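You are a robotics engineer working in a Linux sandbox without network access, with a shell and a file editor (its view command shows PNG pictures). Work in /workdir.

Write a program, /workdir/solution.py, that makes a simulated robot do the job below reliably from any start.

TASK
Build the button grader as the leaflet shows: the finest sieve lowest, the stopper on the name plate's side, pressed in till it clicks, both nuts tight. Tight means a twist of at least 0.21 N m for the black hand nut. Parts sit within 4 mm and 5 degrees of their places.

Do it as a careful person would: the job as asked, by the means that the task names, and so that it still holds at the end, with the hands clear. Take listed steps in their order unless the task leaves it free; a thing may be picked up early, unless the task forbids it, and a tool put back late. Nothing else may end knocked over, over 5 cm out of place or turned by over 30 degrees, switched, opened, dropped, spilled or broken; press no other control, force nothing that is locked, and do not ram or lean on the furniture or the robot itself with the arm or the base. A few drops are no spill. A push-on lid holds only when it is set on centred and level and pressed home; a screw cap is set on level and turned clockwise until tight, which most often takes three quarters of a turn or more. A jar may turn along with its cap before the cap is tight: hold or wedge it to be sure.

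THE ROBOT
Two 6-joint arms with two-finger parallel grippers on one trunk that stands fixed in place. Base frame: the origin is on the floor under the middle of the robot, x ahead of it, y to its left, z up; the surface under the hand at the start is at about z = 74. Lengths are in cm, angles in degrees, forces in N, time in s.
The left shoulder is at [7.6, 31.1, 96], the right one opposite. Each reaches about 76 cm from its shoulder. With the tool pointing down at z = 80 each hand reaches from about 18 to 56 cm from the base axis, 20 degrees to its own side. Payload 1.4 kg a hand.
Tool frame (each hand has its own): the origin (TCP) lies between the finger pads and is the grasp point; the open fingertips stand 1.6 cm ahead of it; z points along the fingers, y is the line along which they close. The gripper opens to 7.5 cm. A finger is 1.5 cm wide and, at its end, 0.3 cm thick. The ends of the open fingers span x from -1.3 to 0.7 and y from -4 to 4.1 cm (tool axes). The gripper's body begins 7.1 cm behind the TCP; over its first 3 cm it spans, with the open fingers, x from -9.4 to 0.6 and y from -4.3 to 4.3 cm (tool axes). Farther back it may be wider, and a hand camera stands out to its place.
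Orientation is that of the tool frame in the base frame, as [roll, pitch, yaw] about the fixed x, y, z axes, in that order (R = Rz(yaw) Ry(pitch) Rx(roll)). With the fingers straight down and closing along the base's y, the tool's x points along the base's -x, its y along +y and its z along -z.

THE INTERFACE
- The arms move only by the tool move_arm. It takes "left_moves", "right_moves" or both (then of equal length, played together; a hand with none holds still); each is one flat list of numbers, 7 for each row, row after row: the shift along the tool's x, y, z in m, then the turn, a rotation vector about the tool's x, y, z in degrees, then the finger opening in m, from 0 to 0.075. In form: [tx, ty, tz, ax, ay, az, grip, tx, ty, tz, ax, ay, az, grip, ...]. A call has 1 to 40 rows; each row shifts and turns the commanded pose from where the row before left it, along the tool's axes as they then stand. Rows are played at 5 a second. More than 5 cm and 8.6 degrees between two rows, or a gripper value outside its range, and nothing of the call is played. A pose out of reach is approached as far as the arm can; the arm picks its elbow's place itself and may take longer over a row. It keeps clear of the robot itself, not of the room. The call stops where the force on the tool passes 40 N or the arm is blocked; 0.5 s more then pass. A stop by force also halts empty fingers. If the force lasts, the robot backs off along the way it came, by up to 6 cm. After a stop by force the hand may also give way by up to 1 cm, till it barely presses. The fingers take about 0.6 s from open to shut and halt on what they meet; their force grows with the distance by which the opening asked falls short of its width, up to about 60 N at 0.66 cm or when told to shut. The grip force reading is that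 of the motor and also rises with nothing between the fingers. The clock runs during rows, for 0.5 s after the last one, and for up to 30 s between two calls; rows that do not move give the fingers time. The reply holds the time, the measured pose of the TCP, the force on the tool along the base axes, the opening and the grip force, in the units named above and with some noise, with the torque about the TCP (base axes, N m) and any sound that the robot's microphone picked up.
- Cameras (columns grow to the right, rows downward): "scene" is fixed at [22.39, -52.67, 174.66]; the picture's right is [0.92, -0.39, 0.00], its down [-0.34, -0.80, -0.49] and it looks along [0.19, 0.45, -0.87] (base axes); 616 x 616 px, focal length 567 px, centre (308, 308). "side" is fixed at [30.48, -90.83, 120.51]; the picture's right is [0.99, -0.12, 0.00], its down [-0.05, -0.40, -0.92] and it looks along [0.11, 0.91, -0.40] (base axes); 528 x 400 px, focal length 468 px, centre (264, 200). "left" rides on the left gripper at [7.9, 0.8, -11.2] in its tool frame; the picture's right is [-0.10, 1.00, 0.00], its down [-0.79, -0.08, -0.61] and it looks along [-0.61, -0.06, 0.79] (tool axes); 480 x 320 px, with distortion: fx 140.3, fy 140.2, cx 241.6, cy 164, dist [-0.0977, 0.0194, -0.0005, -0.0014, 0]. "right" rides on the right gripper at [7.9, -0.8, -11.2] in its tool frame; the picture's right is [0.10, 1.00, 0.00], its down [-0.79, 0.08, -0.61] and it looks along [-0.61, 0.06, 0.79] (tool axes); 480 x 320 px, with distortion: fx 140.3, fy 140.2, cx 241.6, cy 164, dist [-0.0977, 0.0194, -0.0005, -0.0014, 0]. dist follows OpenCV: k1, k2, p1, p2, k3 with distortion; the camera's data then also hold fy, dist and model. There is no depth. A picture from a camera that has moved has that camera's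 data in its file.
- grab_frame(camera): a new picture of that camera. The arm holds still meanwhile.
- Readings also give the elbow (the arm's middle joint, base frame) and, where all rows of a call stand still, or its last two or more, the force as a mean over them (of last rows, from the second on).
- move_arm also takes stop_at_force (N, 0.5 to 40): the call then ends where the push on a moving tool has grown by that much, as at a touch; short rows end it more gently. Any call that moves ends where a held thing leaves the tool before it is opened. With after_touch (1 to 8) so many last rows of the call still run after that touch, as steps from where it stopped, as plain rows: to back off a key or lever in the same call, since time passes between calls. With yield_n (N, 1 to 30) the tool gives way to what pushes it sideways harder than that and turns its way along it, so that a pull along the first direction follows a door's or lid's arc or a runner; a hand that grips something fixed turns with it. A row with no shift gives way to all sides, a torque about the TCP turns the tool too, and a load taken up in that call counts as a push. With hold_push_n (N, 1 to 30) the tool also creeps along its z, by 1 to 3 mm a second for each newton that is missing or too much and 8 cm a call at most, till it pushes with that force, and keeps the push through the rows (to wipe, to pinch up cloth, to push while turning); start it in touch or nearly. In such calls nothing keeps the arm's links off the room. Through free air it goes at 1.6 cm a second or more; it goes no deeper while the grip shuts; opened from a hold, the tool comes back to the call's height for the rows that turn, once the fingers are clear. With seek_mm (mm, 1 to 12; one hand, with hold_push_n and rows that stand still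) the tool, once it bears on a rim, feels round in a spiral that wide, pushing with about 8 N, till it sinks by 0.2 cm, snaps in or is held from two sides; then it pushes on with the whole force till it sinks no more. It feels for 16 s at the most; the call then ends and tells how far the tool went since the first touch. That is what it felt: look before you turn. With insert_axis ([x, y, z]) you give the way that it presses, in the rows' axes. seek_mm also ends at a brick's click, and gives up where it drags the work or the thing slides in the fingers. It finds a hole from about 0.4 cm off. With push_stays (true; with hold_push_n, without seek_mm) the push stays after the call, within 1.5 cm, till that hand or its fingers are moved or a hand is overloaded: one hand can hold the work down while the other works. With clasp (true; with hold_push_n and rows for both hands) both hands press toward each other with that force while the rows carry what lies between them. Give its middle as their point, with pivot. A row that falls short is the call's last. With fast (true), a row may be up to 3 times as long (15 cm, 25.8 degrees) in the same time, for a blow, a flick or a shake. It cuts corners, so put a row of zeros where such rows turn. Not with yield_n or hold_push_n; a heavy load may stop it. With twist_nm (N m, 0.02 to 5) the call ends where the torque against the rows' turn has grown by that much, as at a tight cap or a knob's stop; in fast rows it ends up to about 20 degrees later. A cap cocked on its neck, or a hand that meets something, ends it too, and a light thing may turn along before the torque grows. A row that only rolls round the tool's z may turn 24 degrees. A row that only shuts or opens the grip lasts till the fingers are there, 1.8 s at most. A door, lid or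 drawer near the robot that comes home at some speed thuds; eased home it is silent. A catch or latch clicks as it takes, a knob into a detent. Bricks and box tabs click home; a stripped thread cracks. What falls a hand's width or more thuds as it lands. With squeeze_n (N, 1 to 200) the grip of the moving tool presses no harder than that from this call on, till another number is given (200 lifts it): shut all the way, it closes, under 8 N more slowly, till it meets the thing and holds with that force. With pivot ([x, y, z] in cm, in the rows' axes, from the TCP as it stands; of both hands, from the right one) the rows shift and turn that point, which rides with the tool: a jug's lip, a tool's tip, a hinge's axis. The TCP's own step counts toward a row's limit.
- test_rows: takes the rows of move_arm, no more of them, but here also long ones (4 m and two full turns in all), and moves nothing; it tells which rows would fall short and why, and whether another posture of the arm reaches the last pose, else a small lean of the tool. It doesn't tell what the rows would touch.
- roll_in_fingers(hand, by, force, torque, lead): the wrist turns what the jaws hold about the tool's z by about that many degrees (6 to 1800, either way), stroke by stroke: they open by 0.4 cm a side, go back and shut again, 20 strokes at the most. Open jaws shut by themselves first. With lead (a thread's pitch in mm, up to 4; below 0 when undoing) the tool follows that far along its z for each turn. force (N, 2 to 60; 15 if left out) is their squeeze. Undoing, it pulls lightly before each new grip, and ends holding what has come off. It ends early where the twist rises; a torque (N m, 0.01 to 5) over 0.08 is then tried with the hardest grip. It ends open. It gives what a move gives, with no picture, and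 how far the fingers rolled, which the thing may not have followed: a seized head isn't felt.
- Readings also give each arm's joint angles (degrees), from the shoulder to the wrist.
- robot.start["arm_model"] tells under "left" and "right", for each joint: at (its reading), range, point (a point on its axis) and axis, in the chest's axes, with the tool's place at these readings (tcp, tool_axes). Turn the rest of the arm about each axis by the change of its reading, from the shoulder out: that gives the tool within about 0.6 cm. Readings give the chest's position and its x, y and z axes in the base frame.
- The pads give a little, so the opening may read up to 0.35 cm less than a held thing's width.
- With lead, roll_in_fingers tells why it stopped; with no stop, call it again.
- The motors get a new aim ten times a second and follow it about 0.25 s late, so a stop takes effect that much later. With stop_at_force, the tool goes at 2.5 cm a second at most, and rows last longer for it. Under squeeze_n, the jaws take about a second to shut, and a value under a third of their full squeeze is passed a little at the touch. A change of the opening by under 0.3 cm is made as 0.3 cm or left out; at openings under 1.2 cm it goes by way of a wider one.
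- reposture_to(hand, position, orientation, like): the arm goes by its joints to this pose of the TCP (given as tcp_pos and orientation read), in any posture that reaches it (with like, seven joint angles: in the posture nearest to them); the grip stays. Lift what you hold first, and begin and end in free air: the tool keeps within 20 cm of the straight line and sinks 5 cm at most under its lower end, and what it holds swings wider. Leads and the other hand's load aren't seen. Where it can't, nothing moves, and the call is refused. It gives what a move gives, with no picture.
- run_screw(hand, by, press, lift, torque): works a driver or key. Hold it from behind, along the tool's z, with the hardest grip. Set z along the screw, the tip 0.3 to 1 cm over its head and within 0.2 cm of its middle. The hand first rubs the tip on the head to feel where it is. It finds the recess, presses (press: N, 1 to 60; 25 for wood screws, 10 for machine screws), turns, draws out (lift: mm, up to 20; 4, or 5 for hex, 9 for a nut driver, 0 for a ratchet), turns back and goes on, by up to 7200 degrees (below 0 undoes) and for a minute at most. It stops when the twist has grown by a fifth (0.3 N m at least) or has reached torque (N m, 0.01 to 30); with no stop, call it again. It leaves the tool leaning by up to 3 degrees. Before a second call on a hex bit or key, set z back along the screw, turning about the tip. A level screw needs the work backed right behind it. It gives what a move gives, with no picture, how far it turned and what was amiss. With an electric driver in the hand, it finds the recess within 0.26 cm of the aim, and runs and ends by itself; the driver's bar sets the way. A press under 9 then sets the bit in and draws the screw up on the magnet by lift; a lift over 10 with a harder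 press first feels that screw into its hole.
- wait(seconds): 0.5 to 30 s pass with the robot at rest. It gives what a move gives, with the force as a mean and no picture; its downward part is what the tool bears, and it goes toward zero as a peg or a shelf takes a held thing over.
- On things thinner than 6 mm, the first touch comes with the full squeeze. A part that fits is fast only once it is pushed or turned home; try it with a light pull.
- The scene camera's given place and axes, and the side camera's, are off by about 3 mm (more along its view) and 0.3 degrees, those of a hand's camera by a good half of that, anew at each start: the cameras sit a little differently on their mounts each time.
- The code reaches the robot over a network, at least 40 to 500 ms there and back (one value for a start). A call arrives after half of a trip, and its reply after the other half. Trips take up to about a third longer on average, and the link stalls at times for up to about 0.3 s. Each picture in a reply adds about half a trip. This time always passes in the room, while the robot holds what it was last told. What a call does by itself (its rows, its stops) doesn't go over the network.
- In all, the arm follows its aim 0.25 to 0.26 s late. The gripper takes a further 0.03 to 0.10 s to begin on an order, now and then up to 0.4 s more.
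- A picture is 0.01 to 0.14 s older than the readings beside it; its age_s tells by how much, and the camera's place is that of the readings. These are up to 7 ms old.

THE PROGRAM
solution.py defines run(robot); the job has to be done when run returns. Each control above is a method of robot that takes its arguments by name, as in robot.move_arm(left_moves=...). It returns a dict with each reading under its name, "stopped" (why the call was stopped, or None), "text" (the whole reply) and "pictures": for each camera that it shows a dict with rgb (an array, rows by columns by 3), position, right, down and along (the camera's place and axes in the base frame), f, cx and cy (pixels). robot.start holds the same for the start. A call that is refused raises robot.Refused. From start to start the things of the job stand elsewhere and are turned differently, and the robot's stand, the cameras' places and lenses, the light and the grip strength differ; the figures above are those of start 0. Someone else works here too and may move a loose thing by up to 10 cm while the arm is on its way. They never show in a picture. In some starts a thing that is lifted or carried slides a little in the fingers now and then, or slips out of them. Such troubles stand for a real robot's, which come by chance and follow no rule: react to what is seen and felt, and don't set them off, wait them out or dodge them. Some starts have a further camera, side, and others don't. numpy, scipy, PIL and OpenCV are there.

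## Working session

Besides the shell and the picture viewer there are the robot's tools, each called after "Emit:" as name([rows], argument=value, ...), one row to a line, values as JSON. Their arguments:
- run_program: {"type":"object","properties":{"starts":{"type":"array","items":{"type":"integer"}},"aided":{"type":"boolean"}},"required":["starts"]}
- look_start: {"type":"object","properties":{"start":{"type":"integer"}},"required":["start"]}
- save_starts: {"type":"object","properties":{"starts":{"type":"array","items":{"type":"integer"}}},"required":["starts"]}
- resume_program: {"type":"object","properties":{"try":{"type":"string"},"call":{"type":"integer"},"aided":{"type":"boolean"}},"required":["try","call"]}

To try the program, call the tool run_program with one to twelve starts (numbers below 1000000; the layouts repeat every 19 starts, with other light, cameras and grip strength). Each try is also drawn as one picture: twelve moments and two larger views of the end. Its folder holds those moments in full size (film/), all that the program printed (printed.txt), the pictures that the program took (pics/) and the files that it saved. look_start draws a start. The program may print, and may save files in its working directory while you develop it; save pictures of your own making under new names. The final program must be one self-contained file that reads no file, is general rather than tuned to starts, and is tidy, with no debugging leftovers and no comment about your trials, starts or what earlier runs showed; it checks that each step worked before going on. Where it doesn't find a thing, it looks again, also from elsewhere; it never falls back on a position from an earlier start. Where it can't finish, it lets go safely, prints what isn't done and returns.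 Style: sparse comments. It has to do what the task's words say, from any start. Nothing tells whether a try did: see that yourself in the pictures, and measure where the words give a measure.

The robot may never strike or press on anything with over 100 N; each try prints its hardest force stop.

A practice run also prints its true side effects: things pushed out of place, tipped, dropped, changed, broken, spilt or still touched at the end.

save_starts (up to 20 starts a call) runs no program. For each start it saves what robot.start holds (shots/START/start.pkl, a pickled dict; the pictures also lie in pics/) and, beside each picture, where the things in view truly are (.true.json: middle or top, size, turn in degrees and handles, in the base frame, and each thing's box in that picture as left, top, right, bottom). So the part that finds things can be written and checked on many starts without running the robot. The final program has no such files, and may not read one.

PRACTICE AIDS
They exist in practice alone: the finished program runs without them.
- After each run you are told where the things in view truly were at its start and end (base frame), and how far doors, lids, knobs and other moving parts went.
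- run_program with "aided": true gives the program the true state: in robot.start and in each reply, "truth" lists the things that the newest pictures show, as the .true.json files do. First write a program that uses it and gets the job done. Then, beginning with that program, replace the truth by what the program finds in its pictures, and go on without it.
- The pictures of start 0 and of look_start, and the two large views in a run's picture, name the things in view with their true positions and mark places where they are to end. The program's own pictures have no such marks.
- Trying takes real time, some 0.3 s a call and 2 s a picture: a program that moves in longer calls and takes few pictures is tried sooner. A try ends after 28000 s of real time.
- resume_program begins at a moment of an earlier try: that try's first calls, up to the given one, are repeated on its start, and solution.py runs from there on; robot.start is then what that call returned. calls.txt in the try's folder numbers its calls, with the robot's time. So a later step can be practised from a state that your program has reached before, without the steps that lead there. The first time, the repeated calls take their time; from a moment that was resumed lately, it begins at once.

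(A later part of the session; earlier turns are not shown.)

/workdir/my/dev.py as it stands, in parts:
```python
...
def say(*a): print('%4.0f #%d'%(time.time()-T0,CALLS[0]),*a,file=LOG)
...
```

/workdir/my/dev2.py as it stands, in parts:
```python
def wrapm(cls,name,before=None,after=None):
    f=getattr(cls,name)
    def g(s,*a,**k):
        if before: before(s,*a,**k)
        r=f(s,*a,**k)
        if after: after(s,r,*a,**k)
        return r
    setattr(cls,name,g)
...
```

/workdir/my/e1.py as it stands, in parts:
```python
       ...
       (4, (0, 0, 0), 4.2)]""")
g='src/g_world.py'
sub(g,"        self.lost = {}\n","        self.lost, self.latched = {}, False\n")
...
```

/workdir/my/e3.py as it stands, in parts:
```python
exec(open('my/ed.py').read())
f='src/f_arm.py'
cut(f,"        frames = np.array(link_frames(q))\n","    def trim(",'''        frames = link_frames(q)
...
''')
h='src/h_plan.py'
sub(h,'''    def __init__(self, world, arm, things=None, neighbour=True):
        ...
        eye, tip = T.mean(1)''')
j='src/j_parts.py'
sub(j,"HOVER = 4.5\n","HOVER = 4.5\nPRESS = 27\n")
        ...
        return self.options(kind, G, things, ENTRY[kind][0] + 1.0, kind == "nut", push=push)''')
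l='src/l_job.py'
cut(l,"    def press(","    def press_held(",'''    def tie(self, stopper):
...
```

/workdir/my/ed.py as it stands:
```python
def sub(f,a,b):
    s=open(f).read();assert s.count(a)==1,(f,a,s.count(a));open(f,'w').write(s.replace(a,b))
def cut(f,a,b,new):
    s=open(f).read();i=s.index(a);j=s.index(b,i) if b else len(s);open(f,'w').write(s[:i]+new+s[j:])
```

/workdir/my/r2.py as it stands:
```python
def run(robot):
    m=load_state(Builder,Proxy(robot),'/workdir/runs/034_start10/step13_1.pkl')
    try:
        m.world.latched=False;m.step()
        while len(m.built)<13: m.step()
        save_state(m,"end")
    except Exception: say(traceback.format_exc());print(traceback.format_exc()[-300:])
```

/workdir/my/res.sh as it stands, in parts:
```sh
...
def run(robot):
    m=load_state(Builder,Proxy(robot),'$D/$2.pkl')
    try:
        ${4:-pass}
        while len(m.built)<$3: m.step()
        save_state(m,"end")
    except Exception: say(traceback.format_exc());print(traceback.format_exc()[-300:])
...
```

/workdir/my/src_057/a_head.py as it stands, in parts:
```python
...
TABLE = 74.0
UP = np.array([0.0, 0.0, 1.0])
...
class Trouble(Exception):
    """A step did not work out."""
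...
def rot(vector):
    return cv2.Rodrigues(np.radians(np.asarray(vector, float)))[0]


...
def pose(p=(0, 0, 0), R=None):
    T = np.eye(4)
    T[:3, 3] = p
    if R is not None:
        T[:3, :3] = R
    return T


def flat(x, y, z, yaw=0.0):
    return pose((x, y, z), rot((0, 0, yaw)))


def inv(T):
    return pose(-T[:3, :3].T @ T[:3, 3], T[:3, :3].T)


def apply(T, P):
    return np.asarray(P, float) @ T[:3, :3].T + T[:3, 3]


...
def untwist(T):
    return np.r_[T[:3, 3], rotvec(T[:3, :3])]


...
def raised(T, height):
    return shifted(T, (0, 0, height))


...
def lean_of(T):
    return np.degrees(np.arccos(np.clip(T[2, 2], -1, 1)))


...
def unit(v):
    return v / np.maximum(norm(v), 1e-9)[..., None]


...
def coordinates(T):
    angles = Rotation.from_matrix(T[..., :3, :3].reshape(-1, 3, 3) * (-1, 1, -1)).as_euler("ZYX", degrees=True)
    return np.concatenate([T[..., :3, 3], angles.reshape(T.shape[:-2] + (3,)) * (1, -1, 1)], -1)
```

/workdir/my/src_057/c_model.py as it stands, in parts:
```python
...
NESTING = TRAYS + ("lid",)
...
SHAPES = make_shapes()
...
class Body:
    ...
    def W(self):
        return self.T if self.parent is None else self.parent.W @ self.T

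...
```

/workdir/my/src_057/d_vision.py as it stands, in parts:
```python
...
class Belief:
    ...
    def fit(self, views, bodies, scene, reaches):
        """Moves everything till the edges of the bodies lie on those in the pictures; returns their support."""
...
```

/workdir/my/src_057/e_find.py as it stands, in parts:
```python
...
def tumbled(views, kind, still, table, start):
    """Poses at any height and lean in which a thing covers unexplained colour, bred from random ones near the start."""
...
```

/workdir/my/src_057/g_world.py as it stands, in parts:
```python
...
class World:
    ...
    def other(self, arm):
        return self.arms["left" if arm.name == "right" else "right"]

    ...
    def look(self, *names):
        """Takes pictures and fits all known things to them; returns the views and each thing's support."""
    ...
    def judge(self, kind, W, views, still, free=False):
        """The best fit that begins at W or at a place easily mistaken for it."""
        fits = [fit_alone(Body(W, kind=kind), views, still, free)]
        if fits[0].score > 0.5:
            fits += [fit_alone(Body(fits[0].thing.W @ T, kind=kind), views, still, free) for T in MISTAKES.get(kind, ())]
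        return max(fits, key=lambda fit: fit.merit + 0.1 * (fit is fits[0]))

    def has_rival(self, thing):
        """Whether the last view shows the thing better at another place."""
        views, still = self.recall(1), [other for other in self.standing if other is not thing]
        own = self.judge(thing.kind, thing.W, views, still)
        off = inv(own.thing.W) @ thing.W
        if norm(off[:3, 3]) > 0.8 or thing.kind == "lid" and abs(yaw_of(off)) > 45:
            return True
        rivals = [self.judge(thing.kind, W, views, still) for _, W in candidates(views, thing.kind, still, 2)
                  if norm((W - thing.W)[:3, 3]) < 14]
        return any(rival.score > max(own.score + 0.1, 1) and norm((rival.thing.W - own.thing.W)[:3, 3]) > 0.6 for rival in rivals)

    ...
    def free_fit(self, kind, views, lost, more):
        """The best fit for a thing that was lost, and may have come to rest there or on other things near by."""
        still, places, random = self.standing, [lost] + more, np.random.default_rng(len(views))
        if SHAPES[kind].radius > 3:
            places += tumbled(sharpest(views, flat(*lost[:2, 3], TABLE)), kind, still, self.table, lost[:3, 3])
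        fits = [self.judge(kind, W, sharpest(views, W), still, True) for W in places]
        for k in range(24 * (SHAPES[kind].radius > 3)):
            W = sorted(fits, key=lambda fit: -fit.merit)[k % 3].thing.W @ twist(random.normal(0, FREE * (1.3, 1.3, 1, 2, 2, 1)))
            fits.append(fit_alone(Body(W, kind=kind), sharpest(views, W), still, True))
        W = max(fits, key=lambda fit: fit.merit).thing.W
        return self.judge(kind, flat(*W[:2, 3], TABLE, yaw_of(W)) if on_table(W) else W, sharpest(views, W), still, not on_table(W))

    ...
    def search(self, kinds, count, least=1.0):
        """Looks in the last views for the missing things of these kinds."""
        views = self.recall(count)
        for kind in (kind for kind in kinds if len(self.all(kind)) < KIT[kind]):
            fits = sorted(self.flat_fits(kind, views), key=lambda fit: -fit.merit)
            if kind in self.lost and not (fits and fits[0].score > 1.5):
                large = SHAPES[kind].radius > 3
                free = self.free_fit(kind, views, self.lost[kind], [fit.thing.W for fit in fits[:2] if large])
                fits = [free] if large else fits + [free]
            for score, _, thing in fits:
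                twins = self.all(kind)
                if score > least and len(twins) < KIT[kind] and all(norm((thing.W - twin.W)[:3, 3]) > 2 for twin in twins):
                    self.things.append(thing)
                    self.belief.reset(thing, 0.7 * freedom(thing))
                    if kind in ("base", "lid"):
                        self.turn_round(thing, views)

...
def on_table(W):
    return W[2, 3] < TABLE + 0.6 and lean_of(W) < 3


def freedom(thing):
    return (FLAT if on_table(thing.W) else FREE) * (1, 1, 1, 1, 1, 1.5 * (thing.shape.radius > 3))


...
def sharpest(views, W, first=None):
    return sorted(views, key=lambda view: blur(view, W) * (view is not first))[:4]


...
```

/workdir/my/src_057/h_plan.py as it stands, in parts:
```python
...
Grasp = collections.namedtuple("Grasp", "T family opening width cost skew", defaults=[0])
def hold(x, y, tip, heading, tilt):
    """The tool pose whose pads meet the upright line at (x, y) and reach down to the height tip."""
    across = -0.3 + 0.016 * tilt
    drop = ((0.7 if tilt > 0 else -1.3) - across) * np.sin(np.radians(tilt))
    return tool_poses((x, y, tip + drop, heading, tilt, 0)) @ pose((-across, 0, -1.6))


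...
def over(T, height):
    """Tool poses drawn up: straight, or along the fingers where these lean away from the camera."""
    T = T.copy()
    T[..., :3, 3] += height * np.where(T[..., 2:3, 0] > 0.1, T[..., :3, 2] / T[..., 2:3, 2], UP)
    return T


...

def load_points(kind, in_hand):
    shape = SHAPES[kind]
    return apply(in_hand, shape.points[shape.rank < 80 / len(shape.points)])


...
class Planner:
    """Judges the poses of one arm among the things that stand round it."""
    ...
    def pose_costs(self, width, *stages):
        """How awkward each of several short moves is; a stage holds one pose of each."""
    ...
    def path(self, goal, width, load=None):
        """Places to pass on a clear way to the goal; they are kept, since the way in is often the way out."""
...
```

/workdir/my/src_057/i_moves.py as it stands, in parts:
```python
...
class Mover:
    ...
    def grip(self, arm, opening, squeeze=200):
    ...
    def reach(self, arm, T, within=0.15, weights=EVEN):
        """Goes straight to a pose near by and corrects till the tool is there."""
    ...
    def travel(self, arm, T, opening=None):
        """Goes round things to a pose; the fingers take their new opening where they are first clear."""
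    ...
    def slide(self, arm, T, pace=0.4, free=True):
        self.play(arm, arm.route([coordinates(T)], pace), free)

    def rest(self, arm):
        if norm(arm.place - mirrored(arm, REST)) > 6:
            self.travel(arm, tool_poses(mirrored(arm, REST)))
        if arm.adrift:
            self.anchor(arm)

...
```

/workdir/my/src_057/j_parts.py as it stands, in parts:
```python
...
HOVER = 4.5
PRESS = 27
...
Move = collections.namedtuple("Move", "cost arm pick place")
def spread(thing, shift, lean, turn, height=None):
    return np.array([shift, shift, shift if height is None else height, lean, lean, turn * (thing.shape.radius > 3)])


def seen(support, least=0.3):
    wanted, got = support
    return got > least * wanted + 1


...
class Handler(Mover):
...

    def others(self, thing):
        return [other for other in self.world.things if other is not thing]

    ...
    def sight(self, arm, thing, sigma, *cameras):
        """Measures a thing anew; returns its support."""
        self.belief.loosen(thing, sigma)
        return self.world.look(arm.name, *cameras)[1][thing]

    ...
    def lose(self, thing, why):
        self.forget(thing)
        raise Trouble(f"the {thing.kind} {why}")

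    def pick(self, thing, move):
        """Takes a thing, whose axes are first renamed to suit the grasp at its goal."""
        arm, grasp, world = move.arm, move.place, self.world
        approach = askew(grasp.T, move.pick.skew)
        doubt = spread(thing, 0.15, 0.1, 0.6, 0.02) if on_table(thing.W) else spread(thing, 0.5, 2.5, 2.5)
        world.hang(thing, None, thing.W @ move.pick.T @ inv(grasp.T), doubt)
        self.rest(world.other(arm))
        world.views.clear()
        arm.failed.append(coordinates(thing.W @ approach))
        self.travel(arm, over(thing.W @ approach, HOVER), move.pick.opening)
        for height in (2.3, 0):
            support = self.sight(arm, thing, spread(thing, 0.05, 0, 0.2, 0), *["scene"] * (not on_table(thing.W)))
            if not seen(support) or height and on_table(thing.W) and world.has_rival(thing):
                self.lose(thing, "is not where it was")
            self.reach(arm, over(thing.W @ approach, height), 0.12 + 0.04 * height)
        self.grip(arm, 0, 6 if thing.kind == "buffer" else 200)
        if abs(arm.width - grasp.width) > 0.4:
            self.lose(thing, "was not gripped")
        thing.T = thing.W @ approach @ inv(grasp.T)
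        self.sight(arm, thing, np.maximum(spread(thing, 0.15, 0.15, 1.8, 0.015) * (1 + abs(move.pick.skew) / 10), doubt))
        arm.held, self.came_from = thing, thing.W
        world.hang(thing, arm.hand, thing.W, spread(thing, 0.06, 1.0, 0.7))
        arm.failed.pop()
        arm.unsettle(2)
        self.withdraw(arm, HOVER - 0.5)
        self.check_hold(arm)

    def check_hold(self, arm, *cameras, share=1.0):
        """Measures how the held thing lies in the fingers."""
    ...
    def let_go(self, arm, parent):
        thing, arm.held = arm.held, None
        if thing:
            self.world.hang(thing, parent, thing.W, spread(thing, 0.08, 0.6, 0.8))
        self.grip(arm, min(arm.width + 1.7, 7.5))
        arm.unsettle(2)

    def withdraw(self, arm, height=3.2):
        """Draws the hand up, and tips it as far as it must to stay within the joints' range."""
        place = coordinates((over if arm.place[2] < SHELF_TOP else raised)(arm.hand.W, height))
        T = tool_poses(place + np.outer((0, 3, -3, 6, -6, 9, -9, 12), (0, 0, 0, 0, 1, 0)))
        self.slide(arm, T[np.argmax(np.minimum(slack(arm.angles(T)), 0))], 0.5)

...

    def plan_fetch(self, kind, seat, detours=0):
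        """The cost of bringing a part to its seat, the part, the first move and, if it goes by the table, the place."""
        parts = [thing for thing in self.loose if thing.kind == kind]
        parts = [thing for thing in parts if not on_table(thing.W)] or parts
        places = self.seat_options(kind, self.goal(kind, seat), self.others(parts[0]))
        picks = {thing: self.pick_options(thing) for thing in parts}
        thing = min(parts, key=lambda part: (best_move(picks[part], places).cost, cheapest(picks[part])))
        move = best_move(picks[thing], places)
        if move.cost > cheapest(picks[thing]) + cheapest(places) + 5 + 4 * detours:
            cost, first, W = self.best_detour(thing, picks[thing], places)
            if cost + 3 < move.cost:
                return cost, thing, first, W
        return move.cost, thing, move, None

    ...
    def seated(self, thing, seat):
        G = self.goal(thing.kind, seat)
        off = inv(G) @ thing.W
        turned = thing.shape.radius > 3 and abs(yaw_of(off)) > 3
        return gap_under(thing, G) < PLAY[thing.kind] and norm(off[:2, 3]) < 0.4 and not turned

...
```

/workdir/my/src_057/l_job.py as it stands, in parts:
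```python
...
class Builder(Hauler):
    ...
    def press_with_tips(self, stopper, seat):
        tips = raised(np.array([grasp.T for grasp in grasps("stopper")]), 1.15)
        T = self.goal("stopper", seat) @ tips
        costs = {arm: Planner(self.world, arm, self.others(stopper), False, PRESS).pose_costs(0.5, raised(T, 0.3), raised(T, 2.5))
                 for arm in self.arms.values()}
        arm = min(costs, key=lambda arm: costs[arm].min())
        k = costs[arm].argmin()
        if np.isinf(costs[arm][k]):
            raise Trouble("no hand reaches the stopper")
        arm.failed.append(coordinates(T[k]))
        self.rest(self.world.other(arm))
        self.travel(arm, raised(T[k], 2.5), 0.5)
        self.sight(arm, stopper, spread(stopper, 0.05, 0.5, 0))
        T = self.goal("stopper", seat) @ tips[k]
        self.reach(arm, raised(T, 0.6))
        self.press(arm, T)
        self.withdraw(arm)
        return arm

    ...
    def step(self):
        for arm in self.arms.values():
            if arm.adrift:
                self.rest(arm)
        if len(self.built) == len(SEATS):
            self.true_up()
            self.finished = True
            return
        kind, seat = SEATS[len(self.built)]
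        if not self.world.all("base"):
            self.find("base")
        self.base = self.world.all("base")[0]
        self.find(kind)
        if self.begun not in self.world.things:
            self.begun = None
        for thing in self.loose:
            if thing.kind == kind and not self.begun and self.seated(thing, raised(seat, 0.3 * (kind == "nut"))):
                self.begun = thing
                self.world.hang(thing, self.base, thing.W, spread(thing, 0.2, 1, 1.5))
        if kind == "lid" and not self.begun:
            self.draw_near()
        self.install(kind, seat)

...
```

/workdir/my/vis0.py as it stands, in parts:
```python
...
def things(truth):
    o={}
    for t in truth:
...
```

```bash
cd /workdir && python3 - <<'EOF'
import sys; sys.path.insert(0,'my')
from ed import sub
sub('src/g_world.py','''        """The best fit for a thing that was lost, and may have come to rest there or on other things near by."""
        still, places, random = self.standing, [lost] + more, np.random.default_rng(len(views))
        if SHAPES[kind].radius > 3:
            places += tumbled(sharpest(views, flat(*lost[:2, 3], TABLE)), kind, still, self.table, lost[:3, 3])
''','''        """The best fit for a thing that was lost, and may have come to rest on its side or on other things."""
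        still, places, random = self.standing, [lost], np.random.default_rng(len(views))
        if SHAPES[kind].radius > 3:
            places += more + tumbled(sharpest(views, flat(*lost[:2, 3], TABLE)), kind, still, self.table, lost[:3, 3])
        else:
            places += [laid_over(kind, W, yaw) for W in more for yaw in range(0, 360, 45)]
''')
sub('src/g_world.py','''                large = SHAPES[kind].radius > 3
                free = self.free_fit(kind, views, self.lost[kind], [fit.thing.W for fit in fits[:2] if large])
                fits = [free] if large else fits + [free]
''','''                free = self.free_fit(kind, views, self.lost[kind], [fit.thing.W for fit in fits[:2]])
                fits = [free] if SHAPES[kind].radius > 3 else sorted(fits + [free], key=lambda fit: -fit.merit)
''')
sub('src/g_world.py','''def freedom(thing):''','''def on_side(W):
    return W[2, 3] < TABLE + 2.5 and 55 < lean_of(W) < 125


def laid_over(kind, W, yaw):
    shape = SHAPES[kind]
    return flat(*W[:2, 3], TABLE + shape.high[1], yaw) @ pose(R=rot((90, 0, 0))) @ pose(-shape.middle)


def freedom(thing):''')
sub('src/j_parts.py','''    def plan_fetch(self, kind, seat, detours=0):''','''    def topple(self, thing):
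        """Tips a part that lies on its side back onto its foot: one finger sweeps over it as the gripper shuts."""
        shape, heading = thing.shape, np.degrees(np.arctan2(thing.W[1, 2], thing.W[0, 2]))

        def sweeps():
            x, y, _ = apply(thing.W, shape.middle) - 1.9 * unit(thing.W[:3, 2] * (1, 1, 0))
            return np.array([hold(x, y, TABLE + shape.high[1] + shape.high[2] / 2, heading + side, tilt)
                             for side in (90, -90, 70, -70, 110, -110) for tilt in range(-20, 51, 10)])

        arm, k = self.best_hand(thing, 7.5, sweeps(), over(sweeps(), 3))
        self.travel(arm, over(sweeps()[k], 3), 7.5)
        for height in (1.5, 0):
            if not seen(self.sight(arm, thing, spread(thing, 0.2, 1, 1), "scene")):
                self.lose(thing, "is not where it was")
            self.reach(arm, over(sweeps()[k], height), 0.12)
        self.grip(arm, 1.4, 8)
        self.withdraw(arm)
        self.world.look(arm.name)
        self.lose(thing, "lay on its side and was tipped back")

    def plan_fetch(self, kind, seat, detours=0):''')
sub('src/j_parts.py','''    def others(self, thing):''','''    def best_hand(self, thing, width, *stages, push=0):
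        """The hand and the number of the easiest of several short moves at a thing; the other hand makes way."""
        costs = {arm: Planner(self.world, arm, self.others(thing), False, push).pose_costs(width, *stages)
                 for arm in self.arms.values()}
        arm = min(costs, key=lambda arm: costs[arm].min())
        k = costs[arm].argmin()
        if np.isinf(costs[arm][k]):
            raise Trouble(f"no hand reaches the {thing.kind}")
        arm.failed.append(coordinates(stages[0][k]))
        self.rest(self.world.other(arm))
        return arm, k

    def others(self, thing):''')
sub('src/l_job.py','''        costs = {arm: Planner(self.world, arm, self.others(stopper), False, PRESS).pose_costs(0.5, raised(T, 0.3), raised(T, 2.5))
                 for arm in self.arms.values()}
        arm = min(costs, key=lambda arm: costs[arm].min())
        k = costs[arm].argmin()
        if np.isinf(costs[arm][k]):
            raise Trouble("no hand reaches the stopper")
        arm.failed.append(coordinates(T[k]))
        self.rest(self.world.other(arm))
''','''        arm, k = self.best_hand(stopper, 0.5, raised(T, 0.3), raised(T, 2.5), push=PRESS)
''')
sub('src/l_job.py','''        for thing in self.loose:
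            if thing.kind == kind and not self.begun and self.seated(''','''        for thing in self.loose:
            if thing.kind == kind and on_side(thing.W):
                self.topple(thing)
            if thing.kind == kind and not self.begun and self.seated(''')
EOF
awk '/== stopper/{f=1} f' runs/045_start44/log.txt | grep -v "reach\|stops so far" | head -30 | cut -c1-170; my/res.sh 057_start148 step8_1 9
```

```text
1007 #486 == stopper
1007 #486 pick stopper [ 36.3  23.1 171.5] left 4.7 30
1010 #488   sight stopper [43.  5.] rel [19.39 13.96  0.1   0.15 -0.09 -4.54] TRUE [10.   20.38  0.09] -59.0 0  
1010 #488 TROUBLE the stopper is not where it was
1010 #488 STATE rec488
1010 #488 recover
1013 #491 STATE step7_1
1013 #491 == stopper
1017 #494 free_fit stopper 1.2 [37.  21.3 71.8] z 74.3 lean 7
1017 #494 search ['stopper']
1022 #496 free_fit stopper 1.2 [37.  21.2 71.7] z 74.3 lean 6
1022 #496 search ['stopper']
1026 #498 free_fit stopper 1.2 [37.  21.2 71.9] z 74.3 lean 6
1026 #498 search []
1026 #498 pick stopper [37.  21.2 71.9] left 6.8 30
1030 #501   sight stopper [70. 50.] rel [ 17.75  12.77   0.37   2.96  -3.66 -44.04] TRUE [10.   20.38  0.09] -59.0 0  
1032 #504   sight stopper [71. 45.] rel [ 17.72  12.77   0.37   2.55  -2.86 -44.04] TRUE [10.   20.38  0.09] -59.0 0  
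1035 #509   width 2.77
1036 #510   sight stopper [35. 22.] rel [ 17.91  12.9    0.56   1.37  -3.91 -44.08] TRUE [10.   20.38  0.09] -59.0 0  
1038 #512   sight stopper [34. 18.] rel [ 17.95  12.68   4.68   0.92  -3.97 -44.12] TRUE [10.   20.38  0.09] -59.0 0 hand [ 0.06  0.24  0.29 -0.63 -1.51 -0.24]
1038 #512 enter
1054 #516   sight stopper [41. 21.] rel [ 0.09 -2.73 20.62  0.48  0.01  0.41] TRUE [10.   20.38  0.09] -59.0 0 hand [ 0.04  0.2   0.11 -0.6  -1.51 -0.24]
1059 #521   sight stopper [26. 13.] rel [-0.18 -3.   20.1   0.33  0.92  1.53] TRUE [10.   20.38  0.09] -59.0 0 hand [ 0.04  0.21  0.12 -0.57 -1.32 -0.24]
1062 #523   sight stopper [21. 11.] rel [-0.16 -2.94 19.51  1.16  0.65  1.52] TRUE [10.   20.38  0.09] -59.0 0 hand [ 0.05  0.21  0.13 -0.4  -1.33 -0.24]
1062 #523 wiggle
1068 #525   sight stopper [21. 11.] rel [-0.25 -3.09 19.55 -0.04 -0.13 -0.13] TRUE [10.   20.38  0.09] -59.0 0 hand [ 0.05  0.21  0.14 -0.18 -1.33 -0.24]
1073 #529   sight stopper [35. 17.] rel [-0.24 -2.9  20.1   0.52  0.49  0.71] TRUE [10.   20.38  0.09] -59.0 0 hand [ 0.05  0.21  0.14 -0.04 -1.   -0.24]
1079 #536   sight stopper [37. 19.] rel [-0.21 -3.08 20.18  0.34  0.11  0.37] TRUE [10.   20.38  0.09] -59.0 0 hand [ 0.05  0.22  0.13 -0.3  -0.97 -0.24]
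1083 #538   sight stopper [22. 11.] rel [-0.28 -3.16 19.87  0.44  0.55  1.09] TRUE [10.   20.38  0.09] -59.0 0 hand [ 0.05  0.22  0.13 -0.39 -0.7  -0.24]
1083 #538 wiggle
057_start148
 706 #412 STATE step8_1
```

Emit:
resume_program(try="057_start148", call=412, aided=true)

```text
start 148: the program ran to its end; ended at 682 s after 3 calls; force stops 0; side effects: none; picture: runs/058_start148/film.png
truly, at the start (base frame, cm): grader base middle [53.1, 8.4, 86.4], turned -94.0 degrees; white catch pan middle [58.4, 49.7, 75.5], turned 86.0 degrees; red sieve middle [49.7, -13.7, 75.5], turned -64.0 degrees; yellow sieve middle [39.5, 31.3, 75.5], turned 9.0 degrees; green sieve middle [64.6, -34.5, 75.5], turned 77.0 degrees; blue sieve middle [41.7, 48.7, 75.5], turned 72.0 degrees; black sieve middle [33.5, -11.7, 75.5], turned -82.0 degrees; wooden lid middle [57.5, 32.4, 75.5], turned -106.0 degrees; cross bar middle [35.5, 13.7, 74.6], turned -131.0 degrees; rubber buffer middle [63.7, -5.1, 74.5], turned 171.0 degrees; rubber buffer middle [34.9, -24.7, 74.5], turned -20.0 degrees; orange stopper middle [35.9, -37.7, 75.1], turned -153.0 degrees; black hand nut middle [42.0, -42.3, 74.8], turned 101.0 degrees; black hand nut middle [51.0, -41.0, 74.8], turned 18.0 degrees
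truly, at the end (base frame, cm): grader base middle [44.2, 3.7, 86.4], turned -110.0 degrees; white catch pan middle [44.3, 3.7, 78.8], turned -20.0 degrees; red sieve middle [44.4, 3.7, 81.3], turned -20.0 degrees; yellow sieve middle [44.3, 3.7, 83.8], turned -110.0 degrees; green sieve middle [44.2, 3.7, 86.3], turned 160.0 degrees; blue sieve middle [44.2, 3.7, 88.8], turned -20.0 degrees; black sieve middle [44.1, 3.7, 91.3], turned -110.0 degrees; wooden lid middle [44.0, 3.7, 93.8], turned -110.0 degrees; cross bar middle [34.9, 12.1, 75.1], turned -133.0 degrees; rubber buffer middle [63.7, -5.1, 74.5], turned 171.0 degrees; rubber buffer middle [34.9, -24.7, 74.5], turned -20.0 degrees; orange stopper middle [41.2, 4.7, 93.9], turned 177.0 degrees; black hand nut middle [42.0, -42.3, 74.8], turned 101.0 degrees; black hand nut middle [51.0, -41.0, 74.8], turned 18.0 degrees
 1648, in topple
    arm, k = self.best_hand(thing, 7.5, sweeps(), over(sweeps(), 3))
             ~~~~~~~~~~~~~~^^^^^^^^^^^^^^^^^^^^^^^^^^^^^^^^^^^^^^^^^
  File "solution.py", line 1508, in best_hand
    raise Trouble(f"no hand reaches the {thing.kind}")
<run_path>.Trouble: no hand reaches the bar
```

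```bash
cd /workdir && python3 - <<'EOF'
import sys; sys.path.insert(0,'my')
from ed import sub,cut
cut('src/j_parts.py','''        shape, heading = thing.shape, np.degrees(''','''        self.grip(arm, 1.4, 8)''','''        ways, opening = sweeps(thing.kind), min(3.8 + 2 * thing.shape.high[2], 7.5)

        def aims():
            x, y, _ = apply(thing.W, thing.shape.middle)
            return flat(x, y, TABLE, np.degrees(np.arctan2(thing.W[1, 2], thing.W[0, 2]))) @ ways

        arm, k = self.best_hand(thing, opening, aims(), over(aims(), 3))
        self.travel(arm, over(aims()[k], 3), opening)
        for height in (1.5, 0):
            if not seen(self.sight(arm, thing, spread(thing, 0.2, 1, 1), "scene")):
                self.lose(thing, "is not where it was")
            self.reach(arm, over(aims()[k], height), 0.12)
''')
sub('src/h_plan.py','''def load_points(kind, in_hand):''','''def sweeps(kind):
    """Ways to sweep a finger over a thing that lies on its side with its top toward x; the bar may fall either way."""
    _, radius, thickness = SHAPES[kind].high
    ends = itertools.product((0, 180), (-7, -3.5, 0, 3.5, 7)) if kind == "bar" else [(0, 0)]
    return np.array([flat(0, s, 0, way) @ hold(-1.3 - thickness / 2, 0, radius + thickness / 2, heading, tilt)
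                     for way, s in ends for heading in (90, -90, 70, -70, 110, -110) for tilt in range(-20, 51, 10)])


def load_points(kind, in_hand):''')
EOF
cat >> my/dev2.py <<'EOF'
wrapm(Handler,'topple',lambda s,t:say('topple',t.kind,untwist(t.W)))
wrapm(Handler,'best_hand',None,lambda s,r,t,w,*st,**k:say('best_hand',r[0].name,coordinates(st[0][r[1]])))
EOF
sed -i 's/while len(m.built)<$3: m.step()/while len(m.built)<$3 and m.setbacks<6:\n            try:\n                m.recover() if m.setbacks else 0;m.step();m.setbacks=0\n            except Trouble as t: print(t);m.setbacks+=1/' my/res.sh; my/res.sh 057_start148 step8_1 9
```

```text
057_start148
 706 #412 STATE step8_1
```

Emit:
resume_program(try="057_start148", call=412, aided=true)

```text
start 148: the program ran to its end; ended at 682 s after 3 calls; force stops 0; side effects: none; picture: runs/059_start148/film.png
truly, at the start (base frame, cm): grader base middle [53.1, 8.4, 86.4], turned -94.0 degrees; white catch pan middle [58.4, 49.7, 75.5], turned 86.0 degrees; red sieve middle [49.7, -13.7, 75.5], turned -64.0 degrees; yellow sieve middle [39.5, 31.3, 75.5], turned 9.0 degrees; green sieve middle [64.6, -34.5, 75.5], turned 77.0 degrees; blue sieve middle [41.7, 48.7, 75.5], turned 72.0 degrees; black sieve middle [33.5, -11.7, 75.5], turned -82.0 degrees; wooden lid middle [57.5, 32.4, 75.5], turned -106.0 degrees; cross bar middle [35.5, 13.7, 74.6], turned -131.0 degrees; rubber buffer middle [63.7, -5.1, 74.5], turned 171.0 degrees; rubber buffer middle [34.9, -24.7, 74.5], turned -20.0 degrees; orange stopper middle [35.9, -37.7, 75.1], turned -153.0 degrees; black hand nut middle [42.0, -42.3, 74.8], turned 101.0 degrees; black hand nut middle [51.0, -41.0, 74.8], turned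 18.0 degrees
truly, at the end (base frame, cm): grader base middle [44.2, 3.7, 86.4], turned -110.0 degrees; white catch pan middle [44.3, 3.7, 78.8], turned -20.0 degrees; red sieve middle [44.4, 3.7, 81.3], turned -20.0 degrees; yellow sieve middle [44.3, 3.7, 83.8], turned -110.0 degrees; green sieve middle [44.2, 3.7, 86.3], turned 160.0 degrees; blue sieve middle [44.2, 3.7, 88.8], turned -20.0 degrees; black sieve middle [44.1, 3.7, 91.3], turned -110.0 degrees; wooden lid middle [44.0, 3.7, 93.8], turned -110.0 degrees; cross bar middle [34.9, 12.1, 75.1], turned -133.0 degrees; rubber buffer middle [63.7, -5.1, 74.5], turned 171.0 degrees; rubber buffer middle [34.9, -24.7, 74.5], turned -20.0 degrees; orange stopper middle [41.2, 4.7, 93.9], turned 177.0 degrees; black hand nut middle [42.0, -42.3, 74.8], turned 101.0 degrees; black hand nut middle [51.0, -41.0, 74.8], turned 18.0 degrees
                            ~~~~~~~~^^^^^^^^^^^^^^
  File "solution.py", line 822, in rows
    rows = [[0] * 6 + [self.grip]] * 2 * (self.grip != self.last_grip)
           ~~~~~~~~~~~~~~~~~~~~~~~~~~~~^~~~~~~~~~~~~~~~~~~~~~~~~~~~~~~
TypeError: can't multiply sequence by non-int of type 'numpy.bool'
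```

```bash
cd /workdir && python3 - <<'EOF'
import sys; sys.path.insert(0,'my')
from ed import sub,cut
sub('src/f_arm.py','''[[0] * 6 + [self.grip]] * 2 * (self.grip != self.last_grip)''','''[[0] * 6 + [self.grip]] * (0 if self.grip == self.last_grip else 2)''')
EOF
my/res.sh 057_start148 step8_1 9
```

```text
057_start148
 706 #412 STATE step8_1
```

Emit:
resume_program(try="057_start148", call=412, aided=true)

```text
start 148: the program ran to its end; ended at 946 s after 96 calls; force stops 0; side effects: gr bar on the floor; picture: runs/060_start148/film.png
truly, at the start (base frame, cm): grader base middle [53.1, 8.4, 86.4], turned -94.0 degrees; white catch pan middle [58.4, 49.7, 75.5], turned 86.0 degrees; red sieve middle [49.7, -13.7, 75.5], turned -64.0 degrees; yellow sieve middle [39.5, 31.3, 75.5], turned 9.0 degrees; green sieve middle [64.6, -34.5, 75.5], turned 77.0 degrees; blue sieve middle [41.7, 48.7, 75.5], turned 72.0 degrees; black sieve middle [33.5, -11.7, 75.5], turned -82.0 degrees; wooden lid middle [57.5, 32.4, 75.5], turned -106.0 degrees; cross bar middle [35.5, 13.7, 74.6], turned -131.0 degrees; rubber buffer middle [63.7, -5.1, 74.5], turned 171.0 degrees; rubber buffer middle [34.9, -24.7, 74.5], turned -20.0 degrees; orange stopper middle [35.9, -37.7, 75.1], turned -153.0 degrees; black hand nut middle [42.0, -42.3, 74.8], turned 101.0 degrees; black hand nut middle [51.0, -41.0, 74.8], turned 18.0 degrees
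truly, at the end (base frame, cm): grader base middle [44.2, 3.7, 86.4], turned -110.0 degrees; white catch pan middle [44.3, 3.7, 78.8], turned -20.0 degrees; red sieve middle [44.4, 3.7, 81.3], turned -20.0 degrees; yellow sieve middle [44.3, 3.7, 83.8], turned -110.0 degrees; green sieve middle [44.2, 3.7, 86.3], turned 160.0 degrees; blue sieve middle [44.2, 3.7, 88.8], turned -20.0 degrees; black sieve middle [44.1, 3.7, 91.3], turned -110.0 degrees; wooden lid middle [44.0, 3.7, 93.8], turned -110.0 degrees; cross bar middle [17.4, 31.9, 0.6], turned -98.0 degrees; rubber buffer middle [63.7, -5.1, 74.5], turned 171.0 degrees; rubber buffer middle [34.9, -24.7, 74.5], turned -20.0 degrees; orange stopper middle [41.2, 4.7, 93.9], turned 177.0 degrees; black hand nut middle [42.0, -42.3, 74.8], turned 101.0 degrees; black hand nut middle [51.0, -41.0, 74.8], turned 18.0 degrees
the bar lay on its side and was tipped back
the bar lay on its side and was tipped back
the bar lay on its side and was tipped back
the bar lay on its side and was tipped back
the bar lay on its side and was tipped back
```

```bash
cd /workdir && grep -v "stops so far\|STATE" $(ls -d runs/06*_start148 | tail -1)/log.txt | head -30 | cut -c1-150
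```

```text
   0 #412 recover
   0 #412 == bar
  26 #415 free_fit bar 1.7 [  35.1   10.8 -132.9] z 75.1 lean 96
  26 #415 search []
  26 #415 topple bar [  35.11   10.8    75.13   45.92 -105.64  -94.58]
  26 #415 best_hand right [28.31  6.9  77.44 67.07 20.    0.  ]
  34 #418   sight bar [205. 124.] rel [ -4.38 -11.07   1.22  91.71 -18.56 -17.26] TRUE [ -4.71 -11.61   0.49] -23.0 90  
  35 #420     reach 2 err [-0.04  0.04  0.13] lead [ 0.    0.05 -0.25  0.16 -0.04  0.1 ] [0.42 0.65 0.61 0.4  0.35 0.36]
  37 #422   sight bar [194. 118.] rel [ -4.48 -11.07   1.15  90.73 -18.33 -17.86] TRUE [ -4.71 -11.61   0.49] -23.0 90  
  38 #424     reach 2 err [ 0.06  0.01 -0.08] lead [-0.   -0.12 -0.21  0.1  -0.06  0.08] [0.42 0.7  0.63 0.43 0.35 0.36]
  41 #427 TROUBLE the bar lay on its side and was tipped back
  41 #427 recover
  44 #430 == bar
  69 #433 free_fit bar 1.7 [  32.9   13.  -121.2] z 75.0 lean 92
  69 #433 search []
  69 #433 topple bar [ 32.95  12.96  75.05  52.46 -93.6  -89.85]
  69 #433 best_hand right [34.09 19.7  77.43 58.85 30.    0.  ]
  77 #435 TRAVEL calls 2 from [ 24.07 -42.12  99.9   -5.03   8.02   0.09] 1.4 to 6.22
  78 #437   sight bar [203. 151.] rel [ -5.93 -13.76   1.08  90.69  -9.04  -8.55] TRUE [ -5.84 -14.36   0.49] -11.0 90  
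  79 #438     reach 1 err [0.04 0.01 0.18] lead [ 0.18  0.01  0.11 -0.01 -0.18  0.27] [0.36 0.73 0.6  0.42 0.33 0.34]
  81 #440   sight bar [196. 138.] rel [ -5.94 -13.74   1.15  90.21  -8.9   -8.8 ] TRUE [ -5.84 -14.36   0.49] -11.0 90  
  81 #442     reach 2 err [-0.02 -0.06  0.06] lead [ 0.18  0.06  0.22  0.05 -0.18  0.27] [0.36 0.74 0.37 0.41 0.33 0.34]
  84 #445 TROUBLE the bar lay on its side and was tipped back
  84 #445 recover
  87 #448 == bar
 111 #451 free_fit bar 1.7 [  32.1   13.7 -115.5] z 75.0 lean 91
 111 #451 search []
 111 #451 topple bar [ 32.1   13.68  75.03  56.06 -88.7  -86.79]
 112 #451 best_hand right [29.45 13.94 77.26 64.55 50.    0.  ]
 119 #453 TRAVEL calls 2 from [ 23.86 -42.07  99.53  -5.15   7.19   0.1 ] 1.28 to 6.22
```

```bash
cd /workdir && python3 - <<'EOF'
import sys; sys.path.insert(0,'my')
from ed import sub,cut
cut('src/j_parts.py','''    def topple(self, thing):''','''    def plan_fetch(''','''    def set_upright(self, thing):
        """Takes a part that lies on its side, and sets it down turned so far that it falls onto its foot."""
        things, lean = self.others(thing), 40 if thing.kind == "bar" else 22
        upward = flat(0, 0, 0, np.degrees(np.arctan2(-thing.W[2, 0], thing.W[2, 1])))
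        options = [grasp._replace(T=upward @ grasp.T) for grasp in side_grasps(thing.kind)]
        leaning = pose(thing.shape.high[1] * np.sin(np.radians(lean)) * UP, rot((lean, 0, 0))) @ inv(upward)
        spots = np.reshape(self.spots(thing, things, 40), (-1, 4, 4)) @ leaning
        best = (np.inf, None, None, None)
        for arm, grasp in itertools.product(self.arms.values(), options):
            planner, T = Planner(self.world, arm, things, False), thing.W @ grasp.T[None]
            cost = grasp.cost + planner.pose_costs(grasp.opening, T, over(T, HOVER))[0]
            if cost < best[0] and len(spots):
                costs = cost + planner.pose_costs(grasp.width + 0.5, raised(spots, 0.3) @ grasp.T, raised(spots, 3) @ grasp.T)
                best = min(best, (costs.min(), arm, grasp, spots[costs.argmin()]), key=lambda entry: entry[0])
        cost, arm, grasp, W = best
        if not arm:
            raise Trouble(f"found no way to set the {thing.kind} upright")
        self.pick(thing, Move(cost, arm, grasp, grasp))
        self.travel(arm, raised(W, 3) @ inv(thing.T))
        self.check_hold(arm, "scene")
        self.reach(arm, raised(W, 0.2) @ inv(thing.T), 0.25)
        self.let_go(arm, None)
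        self.slide(arm, arm.hand.W @ pose((0, 0, -3)))
        self.lose(thing, "lay on its side and was turned back")

''')
cut('src/h_plan.py','''def sweeps(kind):''','''def load_points(''','''def side_grasps(kind):
    """Ways to hold a small part or the bar while it lies with its y axis up."""
    _, radius, top = SHAPES[kind].high
    width, headings, shifts, tip = (top, (0, 180), (-2, 0, 2), 0) if kind == "bar" else (2 * radius, (90, -90), (0,), -0.7)
    return [Grasp(pose(R=rot((-90, 0, 0))) @ hold(s, 0.6 - top, tip, heading, tilt), tilt, width + 2, width, 0.1 * s * s)
            for s in shifts for heading in headings for tilt in range(-30, 56, 10)]


''')
cut('src/j_parts.py','''    def best_hand(''','''    def others(self, thing):''','')
sub('src/l_job.py','''        arm, k = self.best_hand(stopper, 0.5, raised(T, 0.3), raised(T, 2.5), push=PRESS)
''','''        costs = {arm: Planner(self.world, arm, self.others(stopper), False, PRESS).pose_costs(0.5, raised(T, 0.3), raised(T, 2.5))
                 for arm in self.arms.values()}
        arm = min(costs, key=lambda arm: costs[arm].min())
        k = costs[arm].argmin()
        if np.isinf(costs[arm][k]):
            raise Trouble("no hand reaches the stopper")
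        arm.failed.append(coordinates(T[k]))
        self.rest(self.world.other(arm))
''')
sub('src/l_job.py','''            if thing.kind == kind and on_side(thing.W):
                self.topple(thing)
''','''            if thing.kind == kind and kind not in NESTING and on_side(thing.W):
                self.set_upright(thing)
''')
sub('src/j_parts.py','''height and on_table(thing.W) and world.has_rival(thing)''','''height and (on_table(thing.W) or on_side(thing.W)) and world.has_rival(thing)''')
sub('src/g_world.py','''own = self.judge(thing.kind, thing.W, views, still)
''','''own = self.judge(thing.kind, thing.W, views, still, on_side(thing.W))
''')
EOF
sed -i '/Handler,.topple/d; /Handler,.best_hand/d' my/dev2.py; echo "wrapm(Handler,'set_upright',lambda s,t:say('set_upright',t.kind,untwist(t.W)))" >> my/dev2.py
my/res.sh 057_start148 step8_1 9
```

```text
057_start148
 706 #412 STATE step8_1
```

Emit:
resume_program(try="057_start148", call=412, aided=true)

```text
start 148: the program ran to its end; ended at 807 s after 58 calls; force stops 0; side effects: none; picture: runs/061_start148/film.png
truly, at the start (base frame, cm): grader base middle [53.1, 8.4, 86.4], turned -94.0 degrees; white catch pan middle [58.4, 49.7, 75.5], turned 86.0 degrees; red sieve middle [49.7, -13.7, 75.5], turned -64.0 degrees; yellow sieve middle [39.5, 31.3, 75.5], turned 9.0 degrees; green sieve middle [64.6, -34.5, 75.5], turned 77.0 degrees; blue sieve middle [41.7, 48.7, 75.5], turned 72.0 degrees; black sieve middle [33.5, -11.7, 75.5], turned -82.0 degrees; wooden lid middle [57.5, 32.4, 75.5], turned -106.0 degrees; cross bar middle [35.5, 13.7, 74.6], turned -131.0 degrees; rubber buffer middle [63.7, -5.1, 74.5], turned 171.0 degrees; rubber buffer middle [34.9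, -24.7, 74.5], turned -20.0 degrees; orange stopper middle [35.9, -37.7, 75.1], turned -153.0 degrees; black hand nut middle [42.0, -42.3, 74.8], turned 101.0 degrees; black hand nut middle [51.0, -41.0, 74.8], turned 18.0 degrees
truly, at the end (base frame, cm): grader base middle [44.2, 3.7, 86.4], turned -110.0 degrees; white catch pan middle [44.3, 3.7, 78.8], turned -20.0 degrees; red sieve middle [44.4, 3.7, 81.3], turned -20.0 degrees; yellow sieve middle [44.3, 3.7, 83.8], turned -110.0 degrees; green sieve middle [44.2, 3.7, 86.3], turned 160.0 degrees; blue sieve middle [44.2, 3.7, 88.8], turned -20.0 degrees; black sieve middle [44.1, 3.7, 91.3], turned -110.0 degrees; wooden lid middle [44.0, 3.7, 93.8], turned -110.0 degrees; cross bar middle [44.2, 3.8, 96.1], turned -110.0 degrees; rubber buffer middle [63.7, -5.1, 74.5], turned 171.0 degrees; rubber buffer middle [34.9, -24.7, 74.5], turned -20.0 degrees; orange stopper middle [41.2, 4.7, 93.9], turned 177.0 degrees; black hand nut middle [42.0, -42.3, 74.8], turned 101.0 degrees; black hand nut middle [51.0, -41.0, 74.8], turned 18.0 degrees
the bar lay on its side and was turned back
```

```bash
cd /workdir && grep -v "stops so far\|STATE\|  reach" $(ls -d runs/06*_start148 | tail -1)/log.txt | head -24 | cut -c1-170
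```

```text
   0 #412 recover
   0 #412 == bar
  26 #415 free_fit bar 1.7 [  35.1   10.8 -132.9] z 75.1 lean 96
  26 #415 search []
  26 #415 set_upright bar [  35.11   10.8    75.13   45.92 -105.64  -94.58]
  27 #415 pick bar [  35.1   10.8 -132.9] right 0.4 40
  36 #418   sight bar [215. 169.] rel [ -4.53 -11.02   1.12  93.61 -18.84 -17.45] TRUE [ -4.71 -11.61   0.49] -23.0 90  
  39 #421   sight bar [209. 157.] rel [ -4.59 -11.02   1.07  92.53 -18.54 -17.76] TRUE [ -4.71 -11.61   0.49] -23.0 90  
  41 #425   width 1.16
  42 #426   sight bar [65. 44.] rel [ -4.17 -11.11   1.43  92.39 -18.8  -16.37] TRUE [ -4.71 -11.61   0.6 ] -23.0 85  
  44 #428   sight bar [65. 47.] rel [ -4.36 -11.11   5.05  92.21 -18.95 -16.44] TRUE [ -4.71 -11.61   4.19] -22.0 86 hand [ 0.22  0.48 -0.11  0.3  -0.03  0.86]
  57 #432   sight bar [86. 66.] rel [ 14.92   9.23   3.65  33.08 -29.88 -80.55] TRUE [14.56  9.13  3.49] -84.0 139 hand [ 0.09  0.39 -0.07  0.76 -0.06  0.3 ]
  58 #433 let_go
  59 #435 TROUBLE the bar lay on its side and was turned back
  59 #435 recover
  63 #438 == bar
  66 #441 search []
  66 #441 pick bar [ 47.3 -14.4 166.1] right 6.0 (25, -4)
  69 #443   sight bar [123. 104.] rel [ 15.06   9.05   0.01  -0.15  -0.01 -83.86] TRUE [15.    9.08 -0.01] -84.0 180  
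  71 #445   sight bar [118.  96.] rel [ 15.05   9.05   0.01  -0.13   0.02 -83.86] TRUE [15.    9.08 -0.01] -84.0 180  
  73 #448   width 2.12
  74 #449   sight bar [84. 62.] rel [ 15.05   9.07   0.    -0.11   0.04 -83.5 ] TRUE [15.09  9.11 -0.01] -83.0 180  
  76 #451   sight bar [84. 58.] rel [ 15.29   8.87   3.49  -0.27  -0.38 -83.4 ] TRUE [15.26  8.96  3.49] -83.0 180 hand [-0.02  0.05  0.09 -0.01 -0.15  0.27]
  76 #451 enter
```

```bash
cd /workdir; ls; ls my; wc -l src/*.py; cat my/res.sh; cat mk.sh; ls runs | tail -20
```

```text
__pycache__
mk.sh
my
pics
runs
shots
solution.py
src
start0
B.pkl
G.pkl
R_hand.pkl
R_scene.pkl
a.png
b.png
c.png
cams.pkl
cams7.pkl
chk.py
dev.py
dev2.py
e1.py
e2.py
e3.py
e4.py
e5.py
e6.py
e7.py
e8.py
e9.py
ed.py
en.py
err.pkl
final_053.py
fl.py
kin.py
kin0.py
leaf16.png
leaf3.png
lg.py
lg.sh
lib0.py
m_left.png
m_right.png
m_scene.png
m_side.png
mont.py
off.py
p.png
p2.png
plot.py
r1.py
r2.py
r3.py
r4.py
r5.py
r6.py
r7.py
res.sh
s0_13.pkl
show.py
sl.py
src_032
src_034
src_041
src_045
src_048
src_050
src_052
src_057
src_ctx3
sv.py
sv2.py
t1.py
t10.py
t11.py
t12.py
t13.py
t14.py
t15.py
t16.py
t17.py
t18.py
t19.py
t2.py
t20.py
t21.py
t22.py
t23.py
t24.py
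t25.py
t26.py
t27.py
t28.py
t29.py
t3.py
t4.py
t5.py
t6.py
t7.py
t8.py
t9.py
tab.py
u1.py
u2.py
u3.py
u4.py
u5.py
u6.py
u7.py
u8.py
u9.py
v1.py
vis0.py
w1.py
x.png
x1.py
x2.py
x3.py
x4.py
x5.py
x6.py
x7.py
xb.py
y1.py
y2.py
y3.py
y4.py
y5.py
y6.py
y7.py
   106 src/a_head.py
    55 src/b_kin.py
   175 src/c_model.py
   247 src/d_vision.py
   100 src/e_find.py
   173 src/f_arm.py
   208 src/g_world.py
   224 src/h_plan.py
   128 src/i_moves.py
   391 src/j_parts.py
   175 src/k_base.py
   294 src/l_job.py
  2276 total
#!/bin/sh
# res.sh run state nbuilt : builds a resume program and prints the call number
D=$(ls -d /workdir/runs/$1* | head -1)
cat > /workdir/my/r2.py <<EOT
def run(robot):
    m=load_state(Builder,Proxy(robot),'$D/$2.pkl')
    try:
        ${4:-pass}
        while len(m.built)<$3 and m.setbacks<6:
            try:
                m.recover() if m.setbacks else 0;m.step();m.setbacks=0
            except Trouble as t: print(t);m.setbacks+=1
        save_state(m,"end")
    except Exception: say(traceback.format_exc());print(traceback.format_exc()[-300:])
EOT
cd /workdir && ./mk.sh my/r2.py; basename $D; grep "STATE $2\$" $D/log.txt
#!/bin/sh
cat src/*.py my/dev.py my/dev2.py "$@" > solution.py
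056_start128
056_start145
056_start164
056_start183
057_start146
057_start147
057_start148
057_start149
057_start150
057_start151
057_start152
057_start153
057_start154
057_start155
057_start156
057_start157
058_start148
059_start148
060_start148
061_start148
```

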